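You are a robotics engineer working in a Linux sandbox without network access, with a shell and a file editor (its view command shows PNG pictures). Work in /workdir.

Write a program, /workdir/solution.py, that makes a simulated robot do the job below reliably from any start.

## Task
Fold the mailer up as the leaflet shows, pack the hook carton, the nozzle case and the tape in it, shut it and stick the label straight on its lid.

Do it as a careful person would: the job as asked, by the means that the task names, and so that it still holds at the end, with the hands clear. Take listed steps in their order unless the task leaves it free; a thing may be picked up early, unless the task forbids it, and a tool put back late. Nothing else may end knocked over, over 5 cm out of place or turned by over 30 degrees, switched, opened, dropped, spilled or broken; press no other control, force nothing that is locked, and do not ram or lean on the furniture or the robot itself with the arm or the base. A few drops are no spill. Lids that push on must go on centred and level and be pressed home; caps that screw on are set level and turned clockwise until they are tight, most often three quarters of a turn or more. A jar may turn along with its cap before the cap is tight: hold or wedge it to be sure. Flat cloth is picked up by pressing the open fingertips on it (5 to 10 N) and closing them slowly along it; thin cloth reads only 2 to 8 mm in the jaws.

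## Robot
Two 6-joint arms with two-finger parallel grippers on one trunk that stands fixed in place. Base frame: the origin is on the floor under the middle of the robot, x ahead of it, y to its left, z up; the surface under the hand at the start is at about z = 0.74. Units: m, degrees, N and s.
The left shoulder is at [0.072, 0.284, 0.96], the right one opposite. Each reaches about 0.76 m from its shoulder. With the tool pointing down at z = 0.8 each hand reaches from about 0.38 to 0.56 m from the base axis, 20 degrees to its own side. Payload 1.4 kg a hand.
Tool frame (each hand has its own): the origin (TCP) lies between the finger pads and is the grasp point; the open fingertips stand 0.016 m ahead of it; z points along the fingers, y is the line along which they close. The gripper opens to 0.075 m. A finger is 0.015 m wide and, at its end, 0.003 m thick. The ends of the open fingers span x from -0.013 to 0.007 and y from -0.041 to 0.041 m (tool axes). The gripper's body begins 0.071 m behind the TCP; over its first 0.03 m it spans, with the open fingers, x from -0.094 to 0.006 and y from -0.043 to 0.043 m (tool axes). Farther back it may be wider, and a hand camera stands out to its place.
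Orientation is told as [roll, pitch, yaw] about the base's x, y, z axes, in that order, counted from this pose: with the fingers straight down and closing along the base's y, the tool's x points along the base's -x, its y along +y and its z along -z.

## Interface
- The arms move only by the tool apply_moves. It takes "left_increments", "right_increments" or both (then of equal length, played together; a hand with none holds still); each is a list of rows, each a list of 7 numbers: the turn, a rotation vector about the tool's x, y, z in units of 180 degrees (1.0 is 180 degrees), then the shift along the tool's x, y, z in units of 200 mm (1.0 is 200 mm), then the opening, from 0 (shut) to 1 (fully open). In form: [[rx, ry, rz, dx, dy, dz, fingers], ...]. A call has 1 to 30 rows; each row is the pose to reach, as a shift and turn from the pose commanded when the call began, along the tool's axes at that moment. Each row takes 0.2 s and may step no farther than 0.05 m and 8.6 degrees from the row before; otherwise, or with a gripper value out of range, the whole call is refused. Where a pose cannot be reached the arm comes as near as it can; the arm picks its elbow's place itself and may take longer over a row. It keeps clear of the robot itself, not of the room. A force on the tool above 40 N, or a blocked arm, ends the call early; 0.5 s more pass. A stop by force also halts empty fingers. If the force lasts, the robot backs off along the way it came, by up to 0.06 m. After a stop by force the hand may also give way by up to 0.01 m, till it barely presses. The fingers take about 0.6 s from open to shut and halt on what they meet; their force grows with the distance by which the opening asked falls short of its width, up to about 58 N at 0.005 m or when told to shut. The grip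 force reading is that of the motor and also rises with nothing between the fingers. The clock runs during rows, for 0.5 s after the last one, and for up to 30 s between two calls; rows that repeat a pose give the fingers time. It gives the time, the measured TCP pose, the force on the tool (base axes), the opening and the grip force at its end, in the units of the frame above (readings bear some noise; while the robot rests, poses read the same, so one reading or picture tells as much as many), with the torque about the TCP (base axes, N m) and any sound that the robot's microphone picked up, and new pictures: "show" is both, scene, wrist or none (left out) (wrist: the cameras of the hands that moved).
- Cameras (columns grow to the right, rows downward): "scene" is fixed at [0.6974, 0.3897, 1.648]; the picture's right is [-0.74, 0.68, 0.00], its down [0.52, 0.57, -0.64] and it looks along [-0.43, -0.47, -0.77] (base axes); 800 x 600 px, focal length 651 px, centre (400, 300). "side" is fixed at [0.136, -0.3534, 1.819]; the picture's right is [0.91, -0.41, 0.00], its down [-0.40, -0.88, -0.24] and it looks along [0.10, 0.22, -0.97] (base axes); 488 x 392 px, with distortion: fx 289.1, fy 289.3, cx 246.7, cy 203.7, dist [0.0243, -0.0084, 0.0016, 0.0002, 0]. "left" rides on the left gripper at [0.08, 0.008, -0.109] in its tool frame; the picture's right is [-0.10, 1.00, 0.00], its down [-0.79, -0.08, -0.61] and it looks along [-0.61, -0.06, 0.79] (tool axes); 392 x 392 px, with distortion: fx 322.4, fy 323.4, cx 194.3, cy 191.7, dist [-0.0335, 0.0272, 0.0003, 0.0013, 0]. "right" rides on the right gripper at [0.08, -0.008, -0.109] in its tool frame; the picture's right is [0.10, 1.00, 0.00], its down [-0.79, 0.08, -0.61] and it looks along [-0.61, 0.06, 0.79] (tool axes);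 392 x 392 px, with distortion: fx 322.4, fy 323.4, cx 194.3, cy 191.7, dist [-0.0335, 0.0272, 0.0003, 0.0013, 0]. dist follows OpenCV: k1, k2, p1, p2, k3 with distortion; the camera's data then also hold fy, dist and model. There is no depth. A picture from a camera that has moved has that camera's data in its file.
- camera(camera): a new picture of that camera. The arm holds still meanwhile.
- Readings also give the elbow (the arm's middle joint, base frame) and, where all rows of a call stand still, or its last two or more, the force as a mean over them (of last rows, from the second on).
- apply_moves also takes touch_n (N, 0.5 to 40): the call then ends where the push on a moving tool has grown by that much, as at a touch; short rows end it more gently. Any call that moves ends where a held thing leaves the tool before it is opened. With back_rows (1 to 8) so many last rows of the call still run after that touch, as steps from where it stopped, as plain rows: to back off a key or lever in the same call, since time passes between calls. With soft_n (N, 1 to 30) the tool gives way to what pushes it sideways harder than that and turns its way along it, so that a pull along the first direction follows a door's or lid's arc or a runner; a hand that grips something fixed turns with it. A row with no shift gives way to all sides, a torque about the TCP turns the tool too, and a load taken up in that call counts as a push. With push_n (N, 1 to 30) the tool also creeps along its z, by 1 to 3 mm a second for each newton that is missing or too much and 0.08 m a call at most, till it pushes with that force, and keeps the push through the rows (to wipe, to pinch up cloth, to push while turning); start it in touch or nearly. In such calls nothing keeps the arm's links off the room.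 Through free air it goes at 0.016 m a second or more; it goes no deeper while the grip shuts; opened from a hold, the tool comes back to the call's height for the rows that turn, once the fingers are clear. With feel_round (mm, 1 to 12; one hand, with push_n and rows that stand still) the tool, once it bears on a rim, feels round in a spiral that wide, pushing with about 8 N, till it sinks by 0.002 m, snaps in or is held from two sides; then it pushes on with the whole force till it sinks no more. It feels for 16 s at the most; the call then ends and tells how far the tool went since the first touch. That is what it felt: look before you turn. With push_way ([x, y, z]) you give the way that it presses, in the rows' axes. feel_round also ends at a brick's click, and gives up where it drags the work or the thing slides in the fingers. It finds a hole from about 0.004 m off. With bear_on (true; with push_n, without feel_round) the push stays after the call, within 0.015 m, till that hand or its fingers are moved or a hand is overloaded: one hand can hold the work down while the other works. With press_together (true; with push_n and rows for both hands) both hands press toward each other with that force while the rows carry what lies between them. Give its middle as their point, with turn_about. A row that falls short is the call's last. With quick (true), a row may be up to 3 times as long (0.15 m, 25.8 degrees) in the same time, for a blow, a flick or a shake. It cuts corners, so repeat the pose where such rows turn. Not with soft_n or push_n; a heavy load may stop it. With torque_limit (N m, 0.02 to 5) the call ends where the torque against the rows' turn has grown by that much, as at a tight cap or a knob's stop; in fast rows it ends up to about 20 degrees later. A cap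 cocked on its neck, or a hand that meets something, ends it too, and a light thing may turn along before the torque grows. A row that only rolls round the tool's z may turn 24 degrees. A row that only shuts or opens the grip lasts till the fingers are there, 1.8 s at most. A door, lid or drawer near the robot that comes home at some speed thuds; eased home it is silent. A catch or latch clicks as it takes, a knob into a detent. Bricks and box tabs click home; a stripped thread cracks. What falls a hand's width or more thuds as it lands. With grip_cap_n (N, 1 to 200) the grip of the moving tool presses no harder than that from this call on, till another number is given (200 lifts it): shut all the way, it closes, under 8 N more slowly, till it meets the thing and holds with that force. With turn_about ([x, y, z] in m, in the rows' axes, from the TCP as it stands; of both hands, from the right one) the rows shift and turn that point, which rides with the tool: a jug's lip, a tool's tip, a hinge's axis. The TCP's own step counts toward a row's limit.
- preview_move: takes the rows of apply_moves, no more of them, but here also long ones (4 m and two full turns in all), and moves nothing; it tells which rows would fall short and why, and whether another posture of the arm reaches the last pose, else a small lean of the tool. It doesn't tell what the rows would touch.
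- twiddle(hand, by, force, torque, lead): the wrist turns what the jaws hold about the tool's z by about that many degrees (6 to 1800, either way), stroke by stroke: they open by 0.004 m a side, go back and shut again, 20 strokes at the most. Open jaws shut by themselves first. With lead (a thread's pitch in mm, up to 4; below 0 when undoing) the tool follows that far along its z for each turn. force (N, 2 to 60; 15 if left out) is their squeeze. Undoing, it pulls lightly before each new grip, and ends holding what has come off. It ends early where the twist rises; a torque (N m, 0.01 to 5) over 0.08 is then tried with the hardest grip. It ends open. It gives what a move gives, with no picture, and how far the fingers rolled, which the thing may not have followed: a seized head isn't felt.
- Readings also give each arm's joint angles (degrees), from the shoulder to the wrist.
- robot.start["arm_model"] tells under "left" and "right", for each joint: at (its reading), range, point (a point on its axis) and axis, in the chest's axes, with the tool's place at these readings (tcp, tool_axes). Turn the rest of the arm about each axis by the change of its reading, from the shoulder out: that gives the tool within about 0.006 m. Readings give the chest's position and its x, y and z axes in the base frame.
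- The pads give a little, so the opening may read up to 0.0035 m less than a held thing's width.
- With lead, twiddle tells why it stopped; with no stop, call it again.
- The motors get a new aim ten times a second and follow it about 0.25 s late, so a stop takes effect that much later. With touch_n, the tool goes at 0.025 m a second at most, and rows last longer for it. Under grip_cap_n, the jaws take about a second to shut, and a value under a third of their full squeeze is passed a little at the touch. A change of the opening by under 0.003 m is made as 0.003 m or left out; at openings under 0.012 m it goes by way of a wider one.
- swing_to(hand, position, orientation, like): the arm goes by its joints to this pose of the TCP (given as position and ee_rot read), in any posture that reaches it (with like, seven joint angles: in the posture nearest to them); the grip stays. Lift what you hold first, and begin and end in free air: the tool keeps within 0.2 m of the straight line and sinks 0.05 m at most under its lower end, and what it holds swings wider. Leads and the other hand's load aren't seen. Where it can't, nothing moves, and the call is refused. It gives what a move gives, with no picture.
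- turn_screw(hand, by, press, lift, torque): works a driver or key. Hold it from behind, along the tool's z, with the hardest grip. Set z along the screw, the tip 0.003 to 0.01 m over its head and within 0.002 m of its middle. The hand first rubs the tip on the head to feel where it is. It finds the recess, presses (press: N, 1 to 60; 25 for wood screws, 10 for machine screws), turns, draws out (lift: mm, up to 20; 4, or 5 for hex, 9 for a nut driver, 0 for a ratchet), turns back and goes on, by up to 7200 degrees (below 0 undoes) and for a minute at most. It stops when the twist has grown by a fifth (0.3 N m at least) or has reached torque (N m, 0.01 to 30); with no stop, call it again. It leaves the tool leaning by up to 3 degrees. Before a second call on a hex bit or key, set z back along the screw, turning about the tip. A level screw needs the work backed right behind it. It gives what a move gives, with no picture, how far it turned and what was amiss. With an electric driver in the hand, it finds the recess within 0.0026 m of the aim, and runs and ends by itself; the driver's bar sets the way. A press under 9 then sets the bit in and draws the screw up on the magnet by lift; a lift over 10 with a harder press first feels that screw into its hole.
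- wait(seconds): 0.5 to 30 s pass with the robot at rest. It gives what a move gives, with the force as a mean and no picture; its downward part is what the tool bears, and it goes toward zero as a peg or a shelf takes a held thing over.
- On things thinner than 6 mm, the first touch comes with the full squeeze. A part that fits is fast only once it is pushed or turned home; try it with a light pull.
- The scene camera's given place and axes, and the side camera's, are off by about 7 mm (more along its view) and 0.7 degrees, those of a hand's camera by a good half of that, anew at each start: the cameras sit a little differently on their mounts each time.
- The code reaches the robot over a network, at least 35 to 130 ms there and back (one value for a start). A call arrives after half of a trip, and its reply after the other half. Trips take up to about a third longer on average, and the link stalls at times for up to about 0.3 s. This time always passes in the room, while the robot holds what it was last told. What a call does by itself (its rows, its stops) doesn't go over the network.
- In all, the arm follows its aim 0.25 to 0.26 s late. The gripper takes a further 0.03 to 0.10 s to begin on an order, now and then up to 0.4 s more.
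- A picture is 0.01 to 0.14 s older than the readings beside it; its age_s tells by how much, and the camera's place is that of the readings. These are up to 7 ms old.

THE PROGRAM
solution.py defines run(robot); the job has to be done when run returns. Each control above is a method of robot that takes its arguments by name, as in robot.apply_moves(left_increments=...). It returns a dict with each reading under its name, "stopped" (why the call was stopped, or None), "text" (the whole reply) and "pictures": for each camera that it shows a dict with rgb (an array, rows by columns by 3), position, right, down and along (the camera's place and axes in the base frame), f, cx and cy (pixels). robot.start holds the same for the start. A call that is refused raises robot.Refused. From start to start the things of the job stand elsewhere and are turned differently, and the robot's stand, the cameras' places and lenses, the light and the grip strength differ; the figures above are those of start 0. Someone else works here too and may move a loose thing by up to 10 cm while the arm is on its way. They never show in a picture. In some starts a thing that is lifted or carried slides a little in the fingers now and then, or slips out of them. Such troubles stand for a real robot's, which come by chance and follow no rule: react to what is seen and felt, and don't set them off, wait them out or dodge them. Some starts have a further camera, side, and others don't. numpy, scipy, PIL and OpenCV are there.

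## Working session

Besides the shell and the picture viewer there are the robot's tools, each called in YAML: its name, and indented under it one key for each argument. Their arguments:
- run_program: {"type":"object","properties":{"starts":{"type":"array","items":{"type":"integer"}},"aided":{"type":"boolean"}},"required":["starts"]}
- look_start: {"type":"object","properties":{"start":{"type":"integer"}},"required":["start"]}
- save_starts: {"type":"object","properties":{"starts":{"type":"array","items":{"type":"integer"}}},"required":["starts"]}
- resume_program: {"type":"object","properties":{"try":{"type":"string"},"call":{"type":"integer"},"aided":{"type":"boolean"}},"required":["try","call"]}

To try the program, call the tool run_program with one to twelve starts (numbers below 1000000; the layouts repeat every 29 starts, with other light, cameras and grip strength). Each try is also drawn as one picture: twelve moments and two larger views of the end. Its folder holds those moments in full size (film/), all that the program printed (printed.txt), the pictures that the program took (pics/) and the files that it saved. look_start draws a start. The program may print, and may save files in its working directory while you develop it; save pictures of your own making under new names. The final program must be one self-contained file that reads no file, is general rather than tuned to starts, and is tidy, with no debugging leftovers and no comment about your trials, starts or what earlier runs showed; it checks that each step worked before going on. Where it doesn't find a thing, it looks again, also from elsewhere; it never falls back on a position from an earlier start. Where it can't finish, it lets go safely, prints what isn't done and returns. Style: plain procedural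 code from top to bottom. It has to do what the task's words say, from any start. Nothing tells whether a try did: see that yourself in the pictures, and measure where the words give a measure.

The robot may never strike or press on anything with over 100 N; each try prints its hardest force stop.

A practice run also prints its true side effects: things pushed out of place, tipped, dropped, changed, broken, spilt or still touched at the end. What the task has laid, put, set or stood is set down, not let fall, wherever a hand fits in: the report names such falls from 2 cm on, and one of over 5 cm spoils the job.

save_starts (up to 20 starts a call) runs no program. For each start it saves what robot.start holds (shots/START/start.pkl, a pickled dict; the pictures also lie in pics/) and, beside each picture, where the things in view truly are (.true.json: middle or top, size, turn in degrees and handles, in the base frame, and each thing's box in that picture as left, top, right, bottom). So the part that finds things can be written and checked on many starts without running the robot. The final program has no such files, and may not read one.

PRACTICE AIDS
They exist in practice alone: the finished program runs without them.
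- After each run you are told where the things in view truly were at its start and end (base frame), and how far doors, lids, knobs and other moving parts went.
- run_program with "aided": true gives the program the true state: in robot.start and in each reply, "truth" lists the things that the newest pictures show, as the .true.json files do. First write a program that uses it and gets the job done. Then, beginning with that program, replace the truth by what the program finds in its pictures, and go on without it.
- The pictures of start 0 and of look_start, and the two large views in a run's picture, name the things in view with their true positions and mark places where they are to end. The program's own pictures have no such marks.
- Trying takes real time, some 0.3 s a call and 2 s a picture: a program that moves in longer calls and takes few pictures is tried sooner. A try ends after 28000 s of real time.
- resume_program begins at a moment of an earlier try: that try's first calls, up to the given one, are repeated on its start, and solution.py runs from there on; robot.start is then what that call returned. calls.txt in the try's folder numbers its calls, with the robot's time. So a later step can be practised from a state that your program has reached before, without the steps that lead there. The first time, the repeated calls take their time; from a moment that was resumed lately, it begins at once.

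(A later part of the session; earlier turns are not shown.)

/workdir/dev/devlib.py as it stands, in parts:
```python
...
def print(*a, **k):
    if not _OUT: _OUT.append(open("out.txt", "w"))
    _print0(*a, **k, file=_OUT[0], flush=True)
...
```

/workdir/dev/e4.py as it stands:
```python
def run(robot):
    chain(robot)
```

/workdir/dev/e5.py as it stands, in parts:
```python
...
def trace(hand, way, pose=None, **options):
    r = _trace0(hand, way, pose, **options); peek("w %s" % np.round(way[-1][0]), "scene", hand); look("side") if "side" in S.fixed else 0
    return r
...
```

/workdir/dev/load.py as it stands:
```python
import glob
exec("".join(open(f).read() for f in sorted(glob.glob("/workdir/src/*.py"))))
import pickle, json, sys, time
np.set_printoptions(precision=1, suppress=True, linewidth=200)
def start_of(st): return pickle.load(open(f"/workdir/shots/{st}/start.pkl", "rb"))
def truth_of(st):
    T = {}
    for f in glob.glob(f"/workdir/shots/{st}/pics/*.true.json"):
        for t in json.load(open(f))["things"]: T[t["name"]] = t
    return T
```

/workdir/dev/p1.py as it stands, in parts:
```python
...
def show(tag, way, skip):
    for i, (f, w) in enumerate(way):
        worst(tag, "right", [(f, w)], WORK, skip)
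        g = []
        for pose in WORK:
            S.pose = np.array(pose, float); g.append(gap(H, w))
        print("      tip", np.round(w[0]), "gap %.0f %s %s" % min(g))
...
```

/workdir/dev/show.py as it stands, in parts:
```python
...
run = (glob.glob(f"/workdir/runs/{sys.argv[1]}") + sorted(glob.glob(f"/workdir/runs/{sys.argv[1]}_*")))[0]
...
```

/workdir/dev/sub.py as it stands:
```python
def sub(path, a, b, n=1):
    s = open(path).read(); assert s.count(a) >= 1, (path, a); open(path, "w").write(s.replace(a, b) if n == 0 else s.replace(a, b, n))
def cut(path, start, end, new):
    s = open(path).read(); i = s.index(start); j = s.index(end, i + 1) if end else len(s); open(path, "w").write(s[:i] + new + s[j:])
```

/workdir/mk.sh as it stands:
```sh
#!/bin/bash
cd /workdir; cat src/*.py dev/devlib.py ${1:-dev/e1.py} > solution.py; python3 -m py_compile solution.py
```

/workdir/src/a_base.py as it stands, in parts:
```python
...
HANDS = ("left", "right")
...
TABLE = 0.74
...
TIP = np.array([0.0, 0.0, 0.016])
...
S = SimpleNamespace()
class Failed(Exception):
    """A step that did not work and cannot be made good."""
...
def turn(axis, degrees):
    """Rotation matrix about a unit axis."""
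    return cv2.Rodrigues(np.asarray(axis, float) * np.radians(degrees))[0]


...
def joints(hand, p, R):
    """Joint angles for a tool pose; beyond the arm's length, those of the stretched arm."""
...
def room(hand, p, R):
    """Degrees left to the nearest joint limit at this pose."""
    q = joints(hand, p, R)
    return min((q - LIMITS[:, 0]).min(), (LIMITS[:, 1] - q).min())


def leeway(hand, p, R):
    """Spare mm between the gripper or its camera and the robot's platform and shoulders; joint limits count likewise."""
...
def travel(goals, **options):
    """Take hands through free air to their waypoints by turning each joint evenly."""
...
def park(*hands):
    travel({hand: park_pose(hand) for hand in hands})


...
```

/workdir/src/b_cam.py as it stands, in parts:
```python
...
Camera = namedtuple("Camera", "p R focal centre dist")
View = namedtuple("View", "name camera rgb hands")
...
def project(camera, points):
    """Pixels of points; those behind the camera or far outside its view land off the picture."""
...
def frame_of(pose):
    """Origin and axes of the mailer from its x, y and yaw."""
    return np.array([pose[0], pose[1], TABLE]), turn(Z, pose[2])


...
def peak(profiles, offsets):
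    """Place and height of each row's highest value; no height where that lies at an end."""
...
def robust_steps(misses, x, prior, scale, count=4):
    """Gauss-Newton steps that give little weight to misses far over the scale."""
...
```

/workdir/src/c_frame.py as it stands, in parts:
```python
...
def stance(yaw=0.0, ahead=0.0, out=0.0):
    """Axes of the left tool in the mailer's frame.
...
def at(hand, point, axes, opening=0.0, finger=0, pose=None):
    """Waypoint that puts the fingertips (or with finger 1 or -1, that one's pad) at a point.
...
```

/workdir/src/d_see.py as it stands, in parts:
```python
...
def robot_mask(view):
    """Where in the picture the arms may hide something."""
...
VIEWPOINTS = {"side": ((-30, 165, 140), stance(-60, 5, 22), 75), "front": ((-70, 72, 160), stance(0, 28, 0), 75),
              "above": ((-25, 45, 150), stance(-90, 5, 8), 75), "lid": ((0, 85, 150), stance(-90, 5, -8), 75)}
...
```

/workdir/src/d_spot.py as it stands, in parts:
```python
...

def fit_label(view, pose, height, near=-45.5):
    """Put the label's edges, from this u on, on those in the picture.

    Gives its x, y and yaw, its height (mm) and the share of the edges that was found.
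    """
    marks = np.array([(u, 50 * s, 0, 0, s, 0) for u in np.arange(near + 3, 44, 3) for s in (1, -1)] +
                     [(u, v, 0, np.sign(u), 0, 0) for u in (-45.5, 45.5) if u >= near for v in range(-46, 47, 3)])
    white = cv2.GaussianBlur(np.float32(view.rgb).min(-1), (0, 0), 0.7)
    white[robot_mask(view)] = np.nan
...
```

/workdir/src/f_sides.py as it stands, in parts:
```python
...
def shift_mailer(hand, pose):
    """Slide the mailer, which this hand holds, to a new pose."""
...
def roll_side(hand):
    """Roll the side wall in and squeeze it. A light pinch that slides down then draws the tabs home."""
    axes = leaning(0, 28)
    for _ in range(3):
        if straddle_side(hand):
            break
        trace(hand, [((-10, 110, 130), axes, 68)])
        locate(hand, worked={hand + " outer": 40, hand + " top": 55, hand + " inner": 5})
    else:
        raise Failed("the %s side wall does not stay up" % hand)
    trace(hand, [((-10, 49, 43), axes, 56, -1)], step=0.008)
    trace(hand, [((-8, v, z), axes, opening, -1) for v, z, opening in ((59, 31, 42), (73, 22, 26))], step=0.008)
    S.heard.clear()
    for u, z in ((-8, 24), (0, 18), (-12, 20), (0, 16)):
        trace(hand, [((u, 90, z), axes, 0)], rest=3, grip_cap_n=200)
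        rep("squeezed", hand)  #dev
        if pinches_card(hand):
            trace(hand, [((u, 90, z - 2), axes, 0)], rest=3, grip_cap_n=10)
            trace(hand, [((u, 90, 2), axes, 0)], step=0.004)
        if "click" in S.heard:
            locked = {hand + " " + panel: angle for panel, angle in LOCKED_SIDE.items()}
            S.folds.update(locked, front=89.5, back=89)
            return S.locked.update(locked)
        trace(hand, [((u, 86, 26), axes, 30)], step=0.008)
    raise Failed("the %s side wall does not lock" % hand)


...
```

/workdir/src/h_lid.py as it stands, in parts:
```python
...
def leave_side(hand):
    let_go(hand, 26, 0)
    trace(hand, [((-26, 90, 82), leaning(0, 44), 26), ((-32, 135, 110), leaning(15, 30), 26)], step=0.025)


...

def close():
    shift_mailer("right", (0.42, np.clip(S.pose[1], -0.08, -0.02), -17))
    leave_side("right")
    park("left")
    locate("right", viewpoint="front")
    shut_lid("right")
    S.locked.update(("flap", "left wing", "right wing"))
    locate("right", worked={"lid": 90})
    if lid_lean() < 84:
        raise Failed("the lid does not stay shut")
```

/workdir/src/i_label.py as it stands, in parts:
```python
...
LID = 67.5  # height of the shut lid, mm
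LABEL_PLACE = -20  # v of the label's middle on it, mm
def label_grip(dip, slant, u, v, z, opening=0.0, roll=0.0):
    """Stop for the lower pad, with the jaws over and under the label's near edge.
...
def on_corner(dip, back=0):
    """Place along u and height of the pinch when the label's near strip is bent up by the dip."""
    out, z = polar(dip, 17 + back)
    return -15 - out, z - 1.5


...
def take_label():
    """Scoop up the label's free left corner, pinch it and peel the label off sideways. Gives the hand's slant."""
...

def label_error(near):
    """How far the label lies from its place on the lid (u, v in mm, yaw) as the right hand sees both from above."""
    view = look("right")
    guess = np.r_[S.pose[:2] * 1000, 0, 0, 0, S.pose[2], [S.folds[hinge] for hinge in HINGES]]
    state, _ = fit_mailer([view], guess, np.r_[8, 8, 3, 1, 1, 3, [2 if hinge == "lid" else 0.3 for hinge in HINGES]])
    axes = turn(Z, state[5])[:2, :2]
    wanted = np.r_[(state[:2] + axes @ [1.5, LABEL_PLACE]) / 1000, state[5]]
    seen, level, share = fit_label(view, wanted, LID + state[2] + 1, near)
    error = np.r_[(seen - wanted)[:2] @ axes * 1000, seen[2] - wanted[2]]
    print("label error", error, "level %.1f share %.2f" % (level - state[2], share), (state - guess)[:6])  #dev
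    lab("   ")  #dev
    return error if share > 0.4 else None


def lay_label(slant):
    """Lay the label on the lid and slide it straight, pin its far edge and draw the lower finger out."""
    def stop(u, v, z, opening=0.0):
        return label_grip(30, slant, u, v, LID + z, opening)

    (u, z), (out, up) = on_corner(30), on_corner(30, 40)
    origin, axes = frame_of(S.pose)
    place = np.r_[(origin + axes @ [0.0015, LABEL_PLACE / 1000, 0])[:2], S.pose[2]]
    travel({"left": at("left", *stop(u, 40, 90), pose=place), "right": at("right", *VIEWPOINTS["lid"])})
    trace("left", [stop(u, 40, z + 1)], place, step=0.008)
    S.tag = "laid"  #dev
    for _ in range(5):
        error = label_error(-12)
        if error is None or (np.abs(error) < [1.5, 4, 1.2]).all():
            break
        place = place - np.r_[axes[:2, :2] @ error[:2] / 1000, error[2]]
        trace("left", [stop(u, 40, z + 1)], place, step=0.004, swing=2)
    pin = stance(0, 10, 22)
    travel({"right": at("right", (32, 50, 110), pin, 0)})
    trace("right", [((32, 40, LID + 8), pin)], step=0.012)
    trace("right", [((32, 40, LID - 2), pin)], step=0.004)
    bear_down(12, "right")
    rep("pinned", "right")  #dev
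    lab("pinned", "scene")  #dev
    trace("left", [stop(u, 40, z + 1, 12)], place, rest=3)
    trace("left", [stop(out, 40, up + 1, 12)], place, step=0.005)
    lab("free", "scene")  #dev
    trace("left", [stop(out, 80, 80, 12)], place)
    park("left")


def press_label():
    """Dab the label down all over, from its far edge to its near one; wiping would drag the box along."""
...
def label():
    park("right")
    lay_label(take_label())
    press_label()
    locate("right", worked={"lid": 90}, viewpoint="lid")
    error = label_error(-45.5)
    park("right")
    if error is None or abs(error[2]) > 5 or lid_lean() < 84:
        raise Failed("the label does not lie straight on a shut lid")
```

```bash
cd /workdir && for f in runs/11[123]_start28/printed.txt; do echo == $f; grep -i "label" $f | cut -c1-130 | sed 's/  */ /g' | tail -12; done; python3 - <<'EOF'
import subprocess, cv2, numpy as np, pickle
rows=[]
for r in ("120_start30","120_start33","120_start41"):
    L=pickle.load(open(f"/workdir/runs/{r}/log.pkl","rb"))
    idx=[[i for i,e in enumerate(L) if e["tag"]==t and e["name"]==n][0] for t,n in (("shut","left"),("off","left"),("laid","right"),("pinned","scene"))]
    subprocess.run(["python3","dev/show.py",r,str(idx),"340","4"]); rows.append(cv2.imread("v/a.png"))
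cv2.imwrite("v/a.png",np.vstack(rows))
EOF
```

```text
== runs/111_start28/printed.txt
over label off [-9.9 -4.8 78. ] yaw -5 tilt 41 z [109. 178.] lid 91.3 box [0.475, -0.03]
z 55 label off [-7.9 -6.8 42. ] yaw -5 tilt 44 z [ 72. 144.] lid 91.3 box [0.475, -0.03]
z 40 label off [-4.9 -5.9 30. ] yaw -1 tilt 38 z [ 67. 126.] lid 91.3 box [0.475, -0.03]
z 28 label off [ 0.1 -6. 24. ] yaw -0 tilt 28 z [ 67. 112.] lid 91.3 box [0.475, -0.03]
z 16 label off [ 2.1 -6. 18. ] yaw 1 tilt 16 z [ 68. 100.] lid 91.3 box [0.475, -0.03]
z 8 label off [ 3.1 -6. 14. ] yaw 1 tilt 9 z [68. 92.] lid 91.3 box [0.475, -0.03]
z 2 label off [ 3.1 -6. 10. ] yaw 1 tilt 4 z [67. 86.] lid 91.3 box [0.475, -0.03]
z 12 label off [ 3.1 -6. 16. ] yaw 1 tilt 13 z [68. 96.] lid 91.3 box [0.475, -0.03]
z 25 label off [ 1.1 -6. 22. ] yaw 1 tilt 25 z [ 68. 109.] lid 91.2 box [0.475, -0.03]
== runs/112_start28/printed.txt
laid label off [ 0. -20.5 12. ] yaw 1 tilt 7 z [68. 88.] lid 91.2 box [0.476, -0.03]
over label off [ 0. -20.5 12. ] yaw 1 tilt 7 z [68. 88.] lid 91.2 box [0.476, -0.03]
pressed label off [ 1. -20.5 10. ] yaw 2 tilt 14 z [64. 88.] lid 91.4 box [0.476, -0.03]
test label off [ 0. -21.5 14. ] yaw 3 tilt 28 z [64. 97.] lid 91.3 box [0.475, -0.028]
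pressed label off [ 0.9 -19. 10. ] yaw 2 tilt 14 z [64. 88.] lid 91.4 box [0.477, -0.032]
open label off [ -0.1 -18. 12. ] yaw 3 tilt 10 z [64. 91.] lid 91.2 box [0.477, -0.032]
back 8 label off [ -0.1 -18. 10. ] yaw 3 tilt 8 z [64. 88.] lid 91.2 box [0.477, -0.032]
back 20 label off [ -1.1 -16.9 1. ] yaw 3 tilt 4 z [64. 70.] lid 91.2 box [0.477, -0.032]
back 40 label off [ -1.1 -16.9 1. ] yaw 3 tilt 4 z [64. 70.] lid 91.2 box [0.477, -0.032]
== runs/113_start28/printed.txt
under label off [-61.7 404.6 9. ] yaw 0 tilt 0 z [74. 76.] lid 91.3 box [0.475, -0.027]
up label off [-61.7 404.6 24. ] yaw 0 tilt 0 z [ 74. 106.] lid 91.3 box [0.475, -0.027]
shut label off [-61.7 404.6 23. ] yaw 0 tilt 0 z [ 74. 104.] lid 91.3 box [0.475, -0.027]
off label off [-60.8 400.6 62. ] yaw 2 tilt 59 z [ 75. 182.] lid 91.3 box [0.475, -0.027]
laid label off [ 5.7 -17.6 9. ] yaw 0 tilt 1 z [67. 83.] lid 91.3 box [0.475, -0.027]
pinned label off [ 5.7 -16.6 8. ] yaw 0 tilt 0 z [66. 83.] lid 91.3 box [0.475, -0.027]
free label off [ 4.7 -17.6 1. ] yaw 0 tilt 2 z [64. 70.] lid 91.3 box [0.475, -0.026]
wiped label off [ 5.7 -16.6 1. ] yaw 1 tilt 3 z [64. 70.] lid 91.4 box [0.472, 0.048]
wiped label off [ 4.5 -17.8 1. ] yaw 1 tilt 2 z [64. 70.] lid 91.2 box [0.467, 0.09]
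wiped label off [ 4.7 -17.3 1. ] yaw 0 tilt 2 z [64. 70.] lid 91.2 box [0.467, 0.093]
end label off [ 6.1 -17.3 1. ] yaw 1 tilt 2 z [64. 70.] lid 91.1 box [0.466, 0.097]
```

View /workdir/v/a.png

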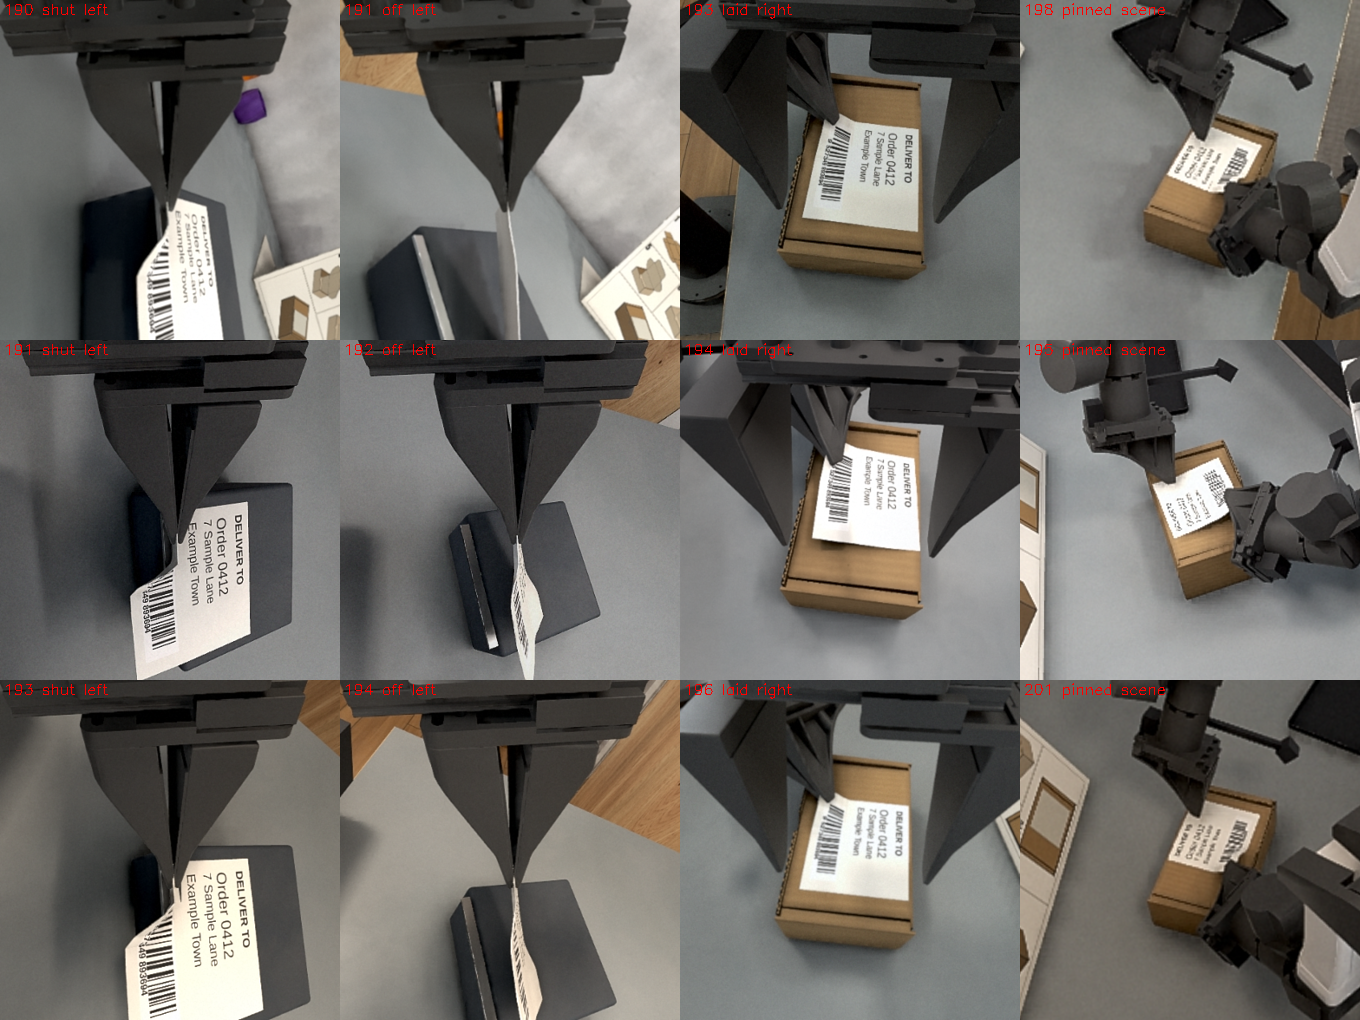

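```bash
cd /workdir && grep -n "out of reach" runs/120_start33/out.txt | cut -c1-330; sed -n 594,612p runs/120_start33/calls.txt; cat dev/load.py; cat dev/t26.py | head -40; python3 - <<'EOF'
import pickle,numpy as np
exec(open("/workdir/dev/load.py").read())
np.set_printoptions(precision=1,suppress=True)
for r in ("120_start30","120_start33","120_start41"):
    L=pickle.load(open(f"/workdir/runs/{r}/log.pkl","rb"))
    for e in L:
        if e["tag"] in("find label","shut","off") and e["name"]=="left":
            T={t["name"]:t for t in e["truth"]}; t=T["label"]; p,R,op=e["hands"]["left"]
            if e["tag"]=="find label": t0=t
            A=turn(Z,t0["yaw"]+90); print(r,e["tag"],t["centre"],t["yaw"],A.T@(p+R@TIP-t0["centre"])*1000,op,{k:(v["centre"],v["yaw"]) for k,v in T.items() if "feeder" in k})
EOF
```

```text
104:STOP out of reach
105:SHORT out of reach ['right hand out of reach, approached as far as the arm can: row 4 (row 4: the arm would meet the other arm; short by 0.004 m and 4.0 degrees)']
106:STOP out of reach
107:SHORT out of reach ['right hand out of reach, approached as far as the arm can: row 1 (row 1: the arm would meet the other arm; short by 0.019 m and 5.0 degrees)']
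136:STOP out of reach
137:SHORT out of reach ["left hand out of reach, approached as far as the arm can: row 5 (row 5: the arm would meet the robot's body; short by 0.011 m and 0.0 degrees)"]
594 773.0 s apply_moves
595 773.1 s camera
596 773.2 s camera
597 777.4 s apply_moves
598 777.5 s camera
599 779.3 s apply_moves
600 780.6 s apply_moves
601 782.6 s apply_moves
602 784.0 s apply_moves
603 784.1 s camera
604 789.7 s apply_moves
605 789.8 s camera
606 789.9 s camera
607 792.9 s apply_moves
608 795.7 s apply_moves
609 795.8 s camera
610 799.7 s apply_moves
611 800.9 s apply_moves
612 802.1 s apply_moves
import glob
exec("".join(open(f).read() for f in sorted(glob.glob("/workdir/src/*.py"))))
import pickle, json, sys, time
np.set_printoptions(precision=1, suppress=True, linewidth=200)
def start_of(st): return pickle.load(open(f"/workdir/shots/{st}/start.pkl", "rb"))
def truth_of(st):
    T = {}
    for f in glob.glob(f"/workdir/shots/{st}/pics/*.true.json"):
        for t in json.load(open(f))["things"]: T[t["name"]] = t
    return T
exec(open("/workdir/dev/load.py").read())
S.errors = {h: np.zeros(17) for h in HANDS}
for st in range(29):
    t = truth_of(st)["label"]; place = np.r_[t["centre"][:2], t["yaw"] + 90]
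    try: print(st, choose_scoop(place)[:2], end="; ")
    except Failed: print(st, place * [1000, 1000, 1], "FAIL")
print()
for stop in (VIEWPOINTS["lid"], ((0, 75, 130), stance(60, 0, 30), 0), ((-5, 60, 140), stance(-90, 5, 0), 75), ((-5, 60, 140), stance(-90, 5, 8), 75)):
    out = []
    for y in np.arange(-0.09, 0.01, 0.03):
        S.pose = np.array([0.42, y, -17]); p, R, _ = at("right", *stop); out.append("%3.0f%s" % (room("right", p, R), "" if leeway("right", p, R) > 0 else "!"))
    print(*out)
120_start30 find label [0.423, 0.315, 0.815] -117.0 [-42.9  17.5  75.8] 0.0401 {'label feeder': ([0.456, 0.298, 0.777], -117.0)}
120_start30 shut [0.424, 0.314, 0.823] -117.0 [-27.7  44.8   5.7] 0.0 {'label feeder': ([0.457, 0.298, 0.777], -117.0)}
120_start30 off [0.413, 0.31, 0.861] -119.0 [-28.2  24.   79.2] 0.0 {'label feeder': ([0.457, 0.298, 0.777], -117.0)}
120_start33 find label [0.286, 0.362, 0.815] -79.0 [-47.8  17.7  68.2] 0.0398 {'label feeder': ([0.323, 0.369, 0.777], -79.0)}
120_start33 shut [0.289, 0.362, 0.829] -79.0 [-35.2  44.1  17.4] 0.0 {'label feeder': ([0.323, 0.369, 0.777], -79.0)}
120_start33 off [0.29, 0.353, 0.866] -75.0 [-33.   21.6  90. ] 0.0 {'label feeder': ([0.323, 0.369, 0.777], -79.0)}
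120_start41 find label [0.334, 0.301, 0.815] -65.0 [-43.5  12.   67.4] 0.0397 {'label feeder': ([0.368, 0.316, 0.777], -65.0)}
120_start41 shut [0.341, 0.3, 0.829] -65.0 [-28.   38.   13.8] 0.0003 {'label feeder': ([0.368, 0.316, 0.777], -65.0)}
120_start41 off [0.334, 0.292, 0.868] -63.0 [-26.2  17.6  88.8] 0.0003 {'label feeder': ([0.368, 0.316, 0.777], -65.0)}
```

```bash
cd /workdir && cat src/b_cam.py | sed -n 1,110p
```

```text
# ---------------------------------------------------------------- cameras

Camera = namedtuple("Camera", "p R focal centre dist")
View = namedtuple("View", "name camera rgb hands")


def camera_of(picture):
    axes = Rotation.from_matrix(np.column_stack([picture[k] for k in ("right", "down", "along")])).as_matrix()
    return Camera(np.array(picture["position"], float), axes,
                  np.array([picture["f"], picture.get("fy", picture["f"])]),
                  np.array([picture["cx"], picture["cy"]]), np.array(picture.get("dist", np.zeros(5)), float))


def nudged(camera, change):
    """The camera shifted (mm) and turned (degrees) along its parent's axes."""
    return camera._replace(p=camera.p + change[:3] / 1000, R=turn(change[3:], 1) @ camera.R)


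def hand_camera(hand, read, errors=None):
    e = S.errors[hand] if errors is None else errors
    p, R = true_pose(hand, *read, e)
    mount = nudged(S.mount[hand], e[11:])
    return mount._replace(p=p + R @ mount.p, R=R @ mount.R)


def project(camera, points):
    """Pixels of points; those behind the camera or far outside its view land off the picture."""
    local = (points - camera.p) @ camera.R
    depth = np.maximum(local[..., 2], 1e-3)
    x, y = np.clip(local[..., 0] / depth, -1.5, 1.5), np.clip(local[..., 1] / depth, -1.5, 1.5)
    k1, k2, p1, p2, k3 = camera.dist
    r2 = x * x + y * y
    gain = 1 + r2 * (k1 + r2 * (k2 + r2 * k3))
    bent = np.stack([x * gain + 2 * p1 * x * y + p2 * (r2 + 2 * x * x),
                     y * gain + p1 * (r2 + 2 * y * y) + 2 * p2 * x * y], -1)
    return bent * camera.focal + camera.centre


def look(name):
    rgb = S.robot.camera(camera=name)["pictures"][name]["rgb"]
    camera = hand_camera(name, reading(name)) if name in HANDS else S.fixed[name]
    return View(name, camera, rgb, {hand: (*where(hand), S.last[hand + "_opening"]) for hand in HANDS})


def top_view(view, centre, z, half, cell):
    """The picture laid onto a level plane: rows run along x, columns along y. Also where it has data."""
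    steps = np.arange(-round(half / cell), round(half / cell) + 1) * cell
    x, y = np.meshgrid(centre[0] + steps, centre[1] + steps, indexing="ij")
    pixels = project(view.camera, np.stack([x, y, np.full_like(x, z)], -1)).astype(np.float32)
    seen = ((pixels >= 0) & (pixels <= np.array(view.rgb.shape[1::-1]) - 1)).all(-1)
    return cv2.remap(view.rgb, pixels[..., 0], pixels[..., 1], cv2.INTER_LINEAR).astype(np.float32), seen


# ---------------------------------------------------------------- the flat blank

BOARD = 0.003
# Left half of the blank's outline (u, v in mm), in runs that have card on their right.
OUTLINE = [
    [(-118.5, 11), (-118.5, 89)],
    [(-116.5, 91), (-114.8, 115.3), (-100.6, 139.5), (-60, 139.5)],
    [(-55.1, 143), (-55.1, 158)],
    [(-51.2, 160), (-47.8, 227.3), (-42, 227.3)],
    [(-14, 227.3), (14, 227.3)],
    [(42, 227.3), (47.8, 227.3), (51.2, 160)],
    [(55.1, 158), (55.1, 143)],
    [(60, 139.5), (100.6, 139.5), (114.8, 115.3), (115.7, 104)],
    [(127.4, 102.8), (135.4, 113.6), (148.6, 126.4), (165.3, 138), (196.8, 138), (216.5, 84)],
    [(226, 77.5), (263, 77.5), (272.6, 74.4), (279.5, 67.4), (282.8, 58), (282.8, 0)]]
SLOTS = [[(17, 84.5), (39, 84.5)], [(39, 89), (17, 89)], [(-39, 84.5), (-17, 84.5)], [(-17, 89), (-39, 89)]]


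def frame_of(pose):
    """Origin and axes of the mailer from its x, y and yaw."""
    return np.array([pose[0], pose[1], TABLE]), turn(Z, pose[2])


def outline_points(pose):
    """Points along the flat blank's upper edge, and the way out of the card at each."""
    points, normals = [], []
    for line in OUTLINE + SLOTS:
        for a, b in zip(np.array(line[:-1], float), np.array(line[1:], float)):
            length, along = np.linalg.norm(b - a), unit(b - a)
            count = max(1, int((length - 3) / 4))
            for distance in 1.5 + (length - 3) * (np.arange(count) + 0.5) / count:
                for mirror in ([1, 1, 1], [1, -1, 1]):
                    points.append(np.r_[(a + distance * along) / 1000, BOARD] * mirror)
                    normals.append(np.r_[-along[1], along[0], 0] * mirror)
    origin, axes = frame_of(pose)
    return np.array(points) @ axes.T + origin, np.array(normals) @ axes.T


def find_blank(views):
    """Rough x, y and yaw of the blank, by sliding its shape over the card-coloured part of the table."""
    cell, half, centre = 0.005, 0.7, (0.4, 0.0)
    votes = 0
    for view in views:
        rgb, seen = top_view(view, centre, TABLE, half, cell)
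        warmth, bright = np.log((rgb[..., 0] + 5) / (rgb[..., 2] + 5)), rgb.mean(-1)
        lit = seen & (bright > 70)
        warmth -= np.percentile(warmth[lit], 25)
        votes = votes + (lit & (warmth > 0.25) & (warmth < 0.9)) * 1.0 - (lit & (warmth < 0.18) & (bright < 215))
    side = np.array([corner for line in OUTLINE for corner in line]) / 1000
    shape = np.vstack([side, side[::-1] * [1, -1]])
    best = (-np.inf, None)
    for yaw in range(-60, 61, 2):
        inside = np.zeros((131, 131), np.uint8)
        cv2.fillPoly(inside, [np.int32((shape @ turn(Z, yaw)[:2, :2].T / cell + 65)[:, ::-1] * 16)], 1, shift=4)
        rim = cv2.dilate(inside, np.ones((11, 11), np.uint8)) - inside
        score = cv2.filter2D(np.float32(votes), -1, np.float32(inside) - 1.5 * rim, borderType=cv2.BORDER_CONSTANT)
        row, column = np.unravel_index(score.argmax(), score.shape)
```

```bash
cd /workdir && python3 - <<'EOF'
import re
s = open("src/d_spot.py").read()
a = s.index("def fit_label(")
s = s[:a] + '''def fit_label(view, pose, height, held=False):
    """Put the label's edges on those in the picture; of a held label, which slopes, only its far part.

    Gives its x, y and yaw, the height of its far edge (mm) and the share of the edges that was found.
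    """
    marks = np.array([(u, 50 * s, 0, 0, s, 0) for u in np.arange(-9 if held else -42, 44, 3) for s in (1, -1)] +
                     [(u, v, 0, np.sign(u), 0, 0) for u in (-45.5, 45.5)[held:] for v in range(-46, 47, 3)])
    white = cv2.GaussianBlur(np.float32(view.rgb).min(-1), (0, 0), 0.7)
    white[robot_mask(view)] = np.nan
    guess, x = np.r_[pose[:2] * 1000, height + TABLE * 1000, pose[2]], np.zeros(5)

    def pixels(x, out, aside=0):
        points = marks[:, None, :3] + out[..., None] * marks[:, None, 3:] + aside * np.cross(marks[:, None, 3:], Z)
        points[..., 2] = held * (10 + x[4]) * (45.5 - points[..., 0]) / 100
        return project(view.camera, (points @ turn(Z, guess[3] + x[3]).T + guess[:3] + x[:3]) / 1000)

    for span in (30, 16, 8, 4, 3)[not held:]:
        offsets = np.arange(-span - 1, span + 6.01, 0.5)
        line = cv2.remap(white, np.float32(pixels(x, offsets)), None, cv2.INTER_LINEAR, borderValue=np.nan)
        drop = np.nan_to_num(line[:, :-14] - np.max([line[:, 4:-10], line[:, 9:-5], line[:, 14:]], 0))
        shift, strength = peak(drop / np.nanmax(np.append(line, 1)), offsets[2:-12])
        use = strength > 0.15
        if use.sum() < 15:
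            return pose, height, 0
        found = pixels(x, shift[:, None])
        along = pixels(x, shift[:, None], 1) - found
        across = along[..., ::-1] * [1, -1] / np.linalg.norm(along, axis=-1, keepdims=True)

        def misses(x):
            return ((pixels(x, np.zeros(1)) - found) * across).sum((1, 2))[use]

        firm = 0.002 * span ** 2
        x = robust_steps(misses, x, np.diag([0.002, 0.002, firm * (1 + 20 * held), 0.01, firm / 2]), span / 4)[0]
    state = guess + x[:4]
    S.slope = x[4]  #dev
    return np.r_[state[:2] / 1000, state[3]], state[2] - TABLE * 1000, (np.abs(misses(x)) < 1).sum() / len(marks)
'''
open("src/d_spot.py", "w").write(s)
s = open("src/i_label.py").read()
s = s.replace("def label_error(near):", "def label_error(held):").replace("LID + state[2] + 1, near)", "LID + state[2] + 1, held)")
s = s.replace("label_error(-12)", "label_error(held=True)").replace("label_error(-45.5)", "label_error(held=False)")
open("src/i_label.py", "w").write(s)
EOF
cat > dev/t31.py <<'EOF'
exec(open("/workdir/dev/load.py").read())
lab = lambda *a: None
for r in sys.argv[1:]:
    L = pickle.load(open(f"/workdir/runs/{r}/log.pkl", "rb"))
    for i, e in enumerate(L):
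        if e["tag"] == "laid" or i == len(L) - 1:
            v = View(e["name"], Camera(*e["cam"]), e["rgb"], e["hands"]); look = lambda n: v
            S.pose, S.folds = e["pose"], e["folds"]
            print(r, e["tag"], end=" "); label_error(e["tag"] == "laid"); print("    slope %.1f" % (10 + S.slope))
EOF
python3 dev/t31.py 120_start30 120_start33 120_start41; sed -n '/^def peak/,/^def /p;/^def robust_steps/,/^def /p' src/b_cam.py
```

```text
120_start30 laid label error [ 2.5  2.  -1.1] level 69.0 share 1.00 [ 0.2 -0.1 -0.4 -0.1  0.3 -0.2]
    slope -2.5
120_start30 label:4 label error [ 3.4  2.5 -0.4] level 66.5 share 0.84 [-0.2  2.  -0.4 -0.2  0.2  0.3]
    slope 10.0
120_start33 laid label error [ 3.1 16.   3.3] level 71.5 share 0.85 [ 2.3 -2.6 -1.1  0.2  0.3 -1.2]
    slope 13.6
120_start33 label:4 label error [ 2.7 18.8  3.6] level 66.6 share 0.94 [-0.7 -0.4  0.7  0.1  0.1  0. ]
    slope 10.0
120_start41 laid label error [ 2.7  1.3 -1. ] level 70.4 share 1.00 [ 1.5 -0.1 -0.1 -0.   0.2  0. ]
    slope -4.0
120_start41 label:4 label error [3.7 1.9 0.1] level 67.3 share 0.84 [ 0.4  2.3 -0.2 -0.1  0.1  0.3]
    slope 10.0
def peak(profiles, offsets):
    """Place and height of each row's highest value; no height where that lies at an end."""
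    rows, top = np.arange(len(profiles)), profiles.argmax(1)
    inner = np.clip(top, 1, profiles.shape[1] - 2)
    before, height, after = (profiles[rows, inner + k] for k in (-1, 0, 1))
    fraction = np.clip(0.5 * (before - after) / np.minimum(before + after - 2 * height, -1e-6), -1, 1)
    return offsets[inner] + fraction * (offsets[1] - offsets[0]), height * (top == inner)


def robust_steps(misses, x, prior, scale, count=4):
def robust_steps(misses, x, prior, scale, count=4):
    """Gauss-Newton steps that give little weight to misses far over the scale."""
    for _ in range(count):
        miss = misses(x)
        slopes = np.column_stack([(misses(x + 0.01 * e) - miss) / 0.01 for e in np.eye(len(x))])
        weight = 1 / (1 + (miss / scale) ** 2)
        normal = slopes.T @ (weight[:, None] * slopes) + prior
        x = x - np.linalg.solve(normal, slopes.T @ (weight * miss) + prior @ x)
    return x, np.linalg.inv(normal)


# ---------------------------------------------------------------- calibration

FINGERTIPS = np.array([[0.006, -0.039, 0.016], [0.006, 0.039, 0.016]])
ERROR_SIZES = np.array([2] * 6 + [6] * 3 + [0.7] * 2 + [4] * 3 + [0.7] * 3, float)


def fingertip_pixels(hand, views):
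```

```bash
cd /workdir && python3 - <<'EOF'
exec(open("dev/sub.py").read()) if False else None
s = open("src/i_label.py").read()
a = s.index("def lay_label(slant):"); b = s.index("    pin = stance(0, 10, 22)")
s = s[:a] + '''def lay_label(slant):
    """Rest the label's far edge on the lid and slide it straight, pin that edge and draw the lower finger out.

    Laid flat it would stick at once. Tells whether there was a label in the hand.
    """
    def stop(u, v, z, opening=0.0):
        return label_grip(30, slant, u, v, LID + 8 + z, opening)

    (u, z), (out, up) = on_corner(30), on_corner(30, 40)
    origin, axes = frame_of(S.pose)
    place = np.r_[(origin + axes @ [-0.001, LABEL_PLACE / 1000, 0])[:2], S.pose[2]]
    travel({"left": at("left", *stop(u, 40, 80), pose=place), "right": at("right", *VIEWPOINTS["lid"])})
    trace("left", [stop(u, 40, z)], place, step=0.008)
    S.tag = "laid"  #dev
    for attempt in range(5):
        error = label_error(held=True)
        if error is None and not attempt:
            trace("left", [stop(u, 40, 80)], place)
            return False
        if error is None or (np.abs(error) < [1.5, 3, 1.2]).all():
            break
        place = place - np.r_[axes[:2, :2] @ error[:2] / 1000, error[2]]
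        trace("left", [stop(u, 40, z)], place, step=0.004, swing=2)
''' + s[b:]
s = s.replace('''    trace("left", [stop(u, 40, z + 1, 12)], place, rest=3)
    trace("left", [stop(out, 40, up + 1, 12)], place, step=0.005)
''', '''    trace("left", [stop(u, 40, z - 5, 12)], place, rest=3)
    trace("left", [stop(out, 40, up - 7, 12)], place, step=0.005)
''')
s = s.replace('''    trace("left", [stop(out, 80, 80, 12)], place)
    park("left")
''', '''    trace("left", [stop(out, 80, 70, 12)], place)
    park("left")
    return True
''')
s = s.replace('''    park("right")
    lay_label(take_label())
    press_label()
''', '''    for _ in range(3):
        park(*HANDS)
        if lay_label(take_label()):
            break
    else:
        raise Failed("the label is not caught")
    press_label()
''')
s = s.replace("axes @ [1.5, LABEL_PLACE]", "axes @ [0.5, LABEL_PLACE]")
open("src/i_label.py", "w").write(s)
s = open("src/h_lid.py").read()
s = s.replace('''def close():
    shift_mailer("right", (0.42, np.clip(S.pose[1], -0.08, -0.02), -17))
    leave_side("right")
    park("left")
''', '''def close():
    park("left")
    shift_mailer("right", (0.42, np.clip(S.pose[1], -0.08, -0.02), -17))
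    leave_side("right")
''')
open("src/h_lid.py", "w").write(s)
EOF
cat > dev/t32.py <<'EOF'
exec(open("/workdir/dev/load.py").read())
S.errors = {h: np.zeros(17) for h in HANDS}
(u, z), (out, up) = on_corner(30), on_corner(30, 40)
for yaw in (-17, -8, 0):
  for slant in (10, 20, 30, 45):
    line = []
    for y in (-0.1, -0.08, -0.05, -0.02, 0.01):
        S.pose = np.array([0.42, y, yaw]); o, A = frame_of(S.pose); place = np.r_[(o + A @ [0, -0.02, 0])[:2], yaw]
        P = [at("left", *label_grip(30, slant, a, b, LID + 8 + c), pose=place)[:2] for a, b, c in ((u, 40, 80), (u, 40, z), (out, 40, up - 7), (out, 80, 70))]
        line.append(" ".join("%3.0f" % room("left", *p) for p in P) + ("!" if min(leeway("left", *p) for p in P) < 0 else " "))
    print(yaw, slant, " | ".join(line))
print(joints("left", *P[2]))
EOF
python3 dev/t32.py
```

```text
-17 10  11  11   9  13  |  13  13  11  15  |  15  15  13  17  |  17  17  15  17  |  20  20  14  13 
-17 20  15  15  13  17  |  16  16  15  18  |  18  18  17  21  |  20  20  19  17  |  23  23  15  15 
-17 30  17  17  16  19  |  18  18  17  21  |  20  20  19  23  |  23  23  21  21  |  25  23  18  19 
-17 45  19  19  18  22  |  20  20  20  23  |  23  23  22  27  |  26  26  22  28  |  29  28  24  28 
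-8 10   3   3  -0   3! |   4   4   1   5! |   6   6   3   7  |   9   9   6  10  |  11  11   9  12 
-8 20   8   8   5   8  |   9   9   6  10  |  11  11   9  12  |  13  13  11  14  |  15  15  13  10 
-8 30  11  11   9  12  |  12  12  10  13  |  14  14  12  15  |  16  16  14  15  |  18  17  14  12 
-8 45  13  13  12  15  |  14  14  13  16  |  16  16  13  18  |  18  16  11  20  |  21  15  11  18 
0 10  -6  -6 -11  -8! |  -5  -5  -9  -6! |  -2  -2  -7  -3! |   0   0  -4  -0! |   3   3  -1   3!
0 20   0   0  -3  -0! |   2   2  -1   1! |   4   4   1   4! |   6   6   3   6! |   8   8   5   9 
0 30   5   5   2   5! |   6   6   4   6  |   8   8   5   8  |  10  10   7  11  |  12  12  10   8 
0 45   8   8   7   9  |   9   9   8  10  |  11  11   9  12  |  13   9   5  14  |  15   7   3  11!
[ 27.5  38.9 158.6 -85.4  69.9 104.3]
```

```bash
cd /workdir && ./mk.sh dev/e4.py && nproc
```

```text
2
```

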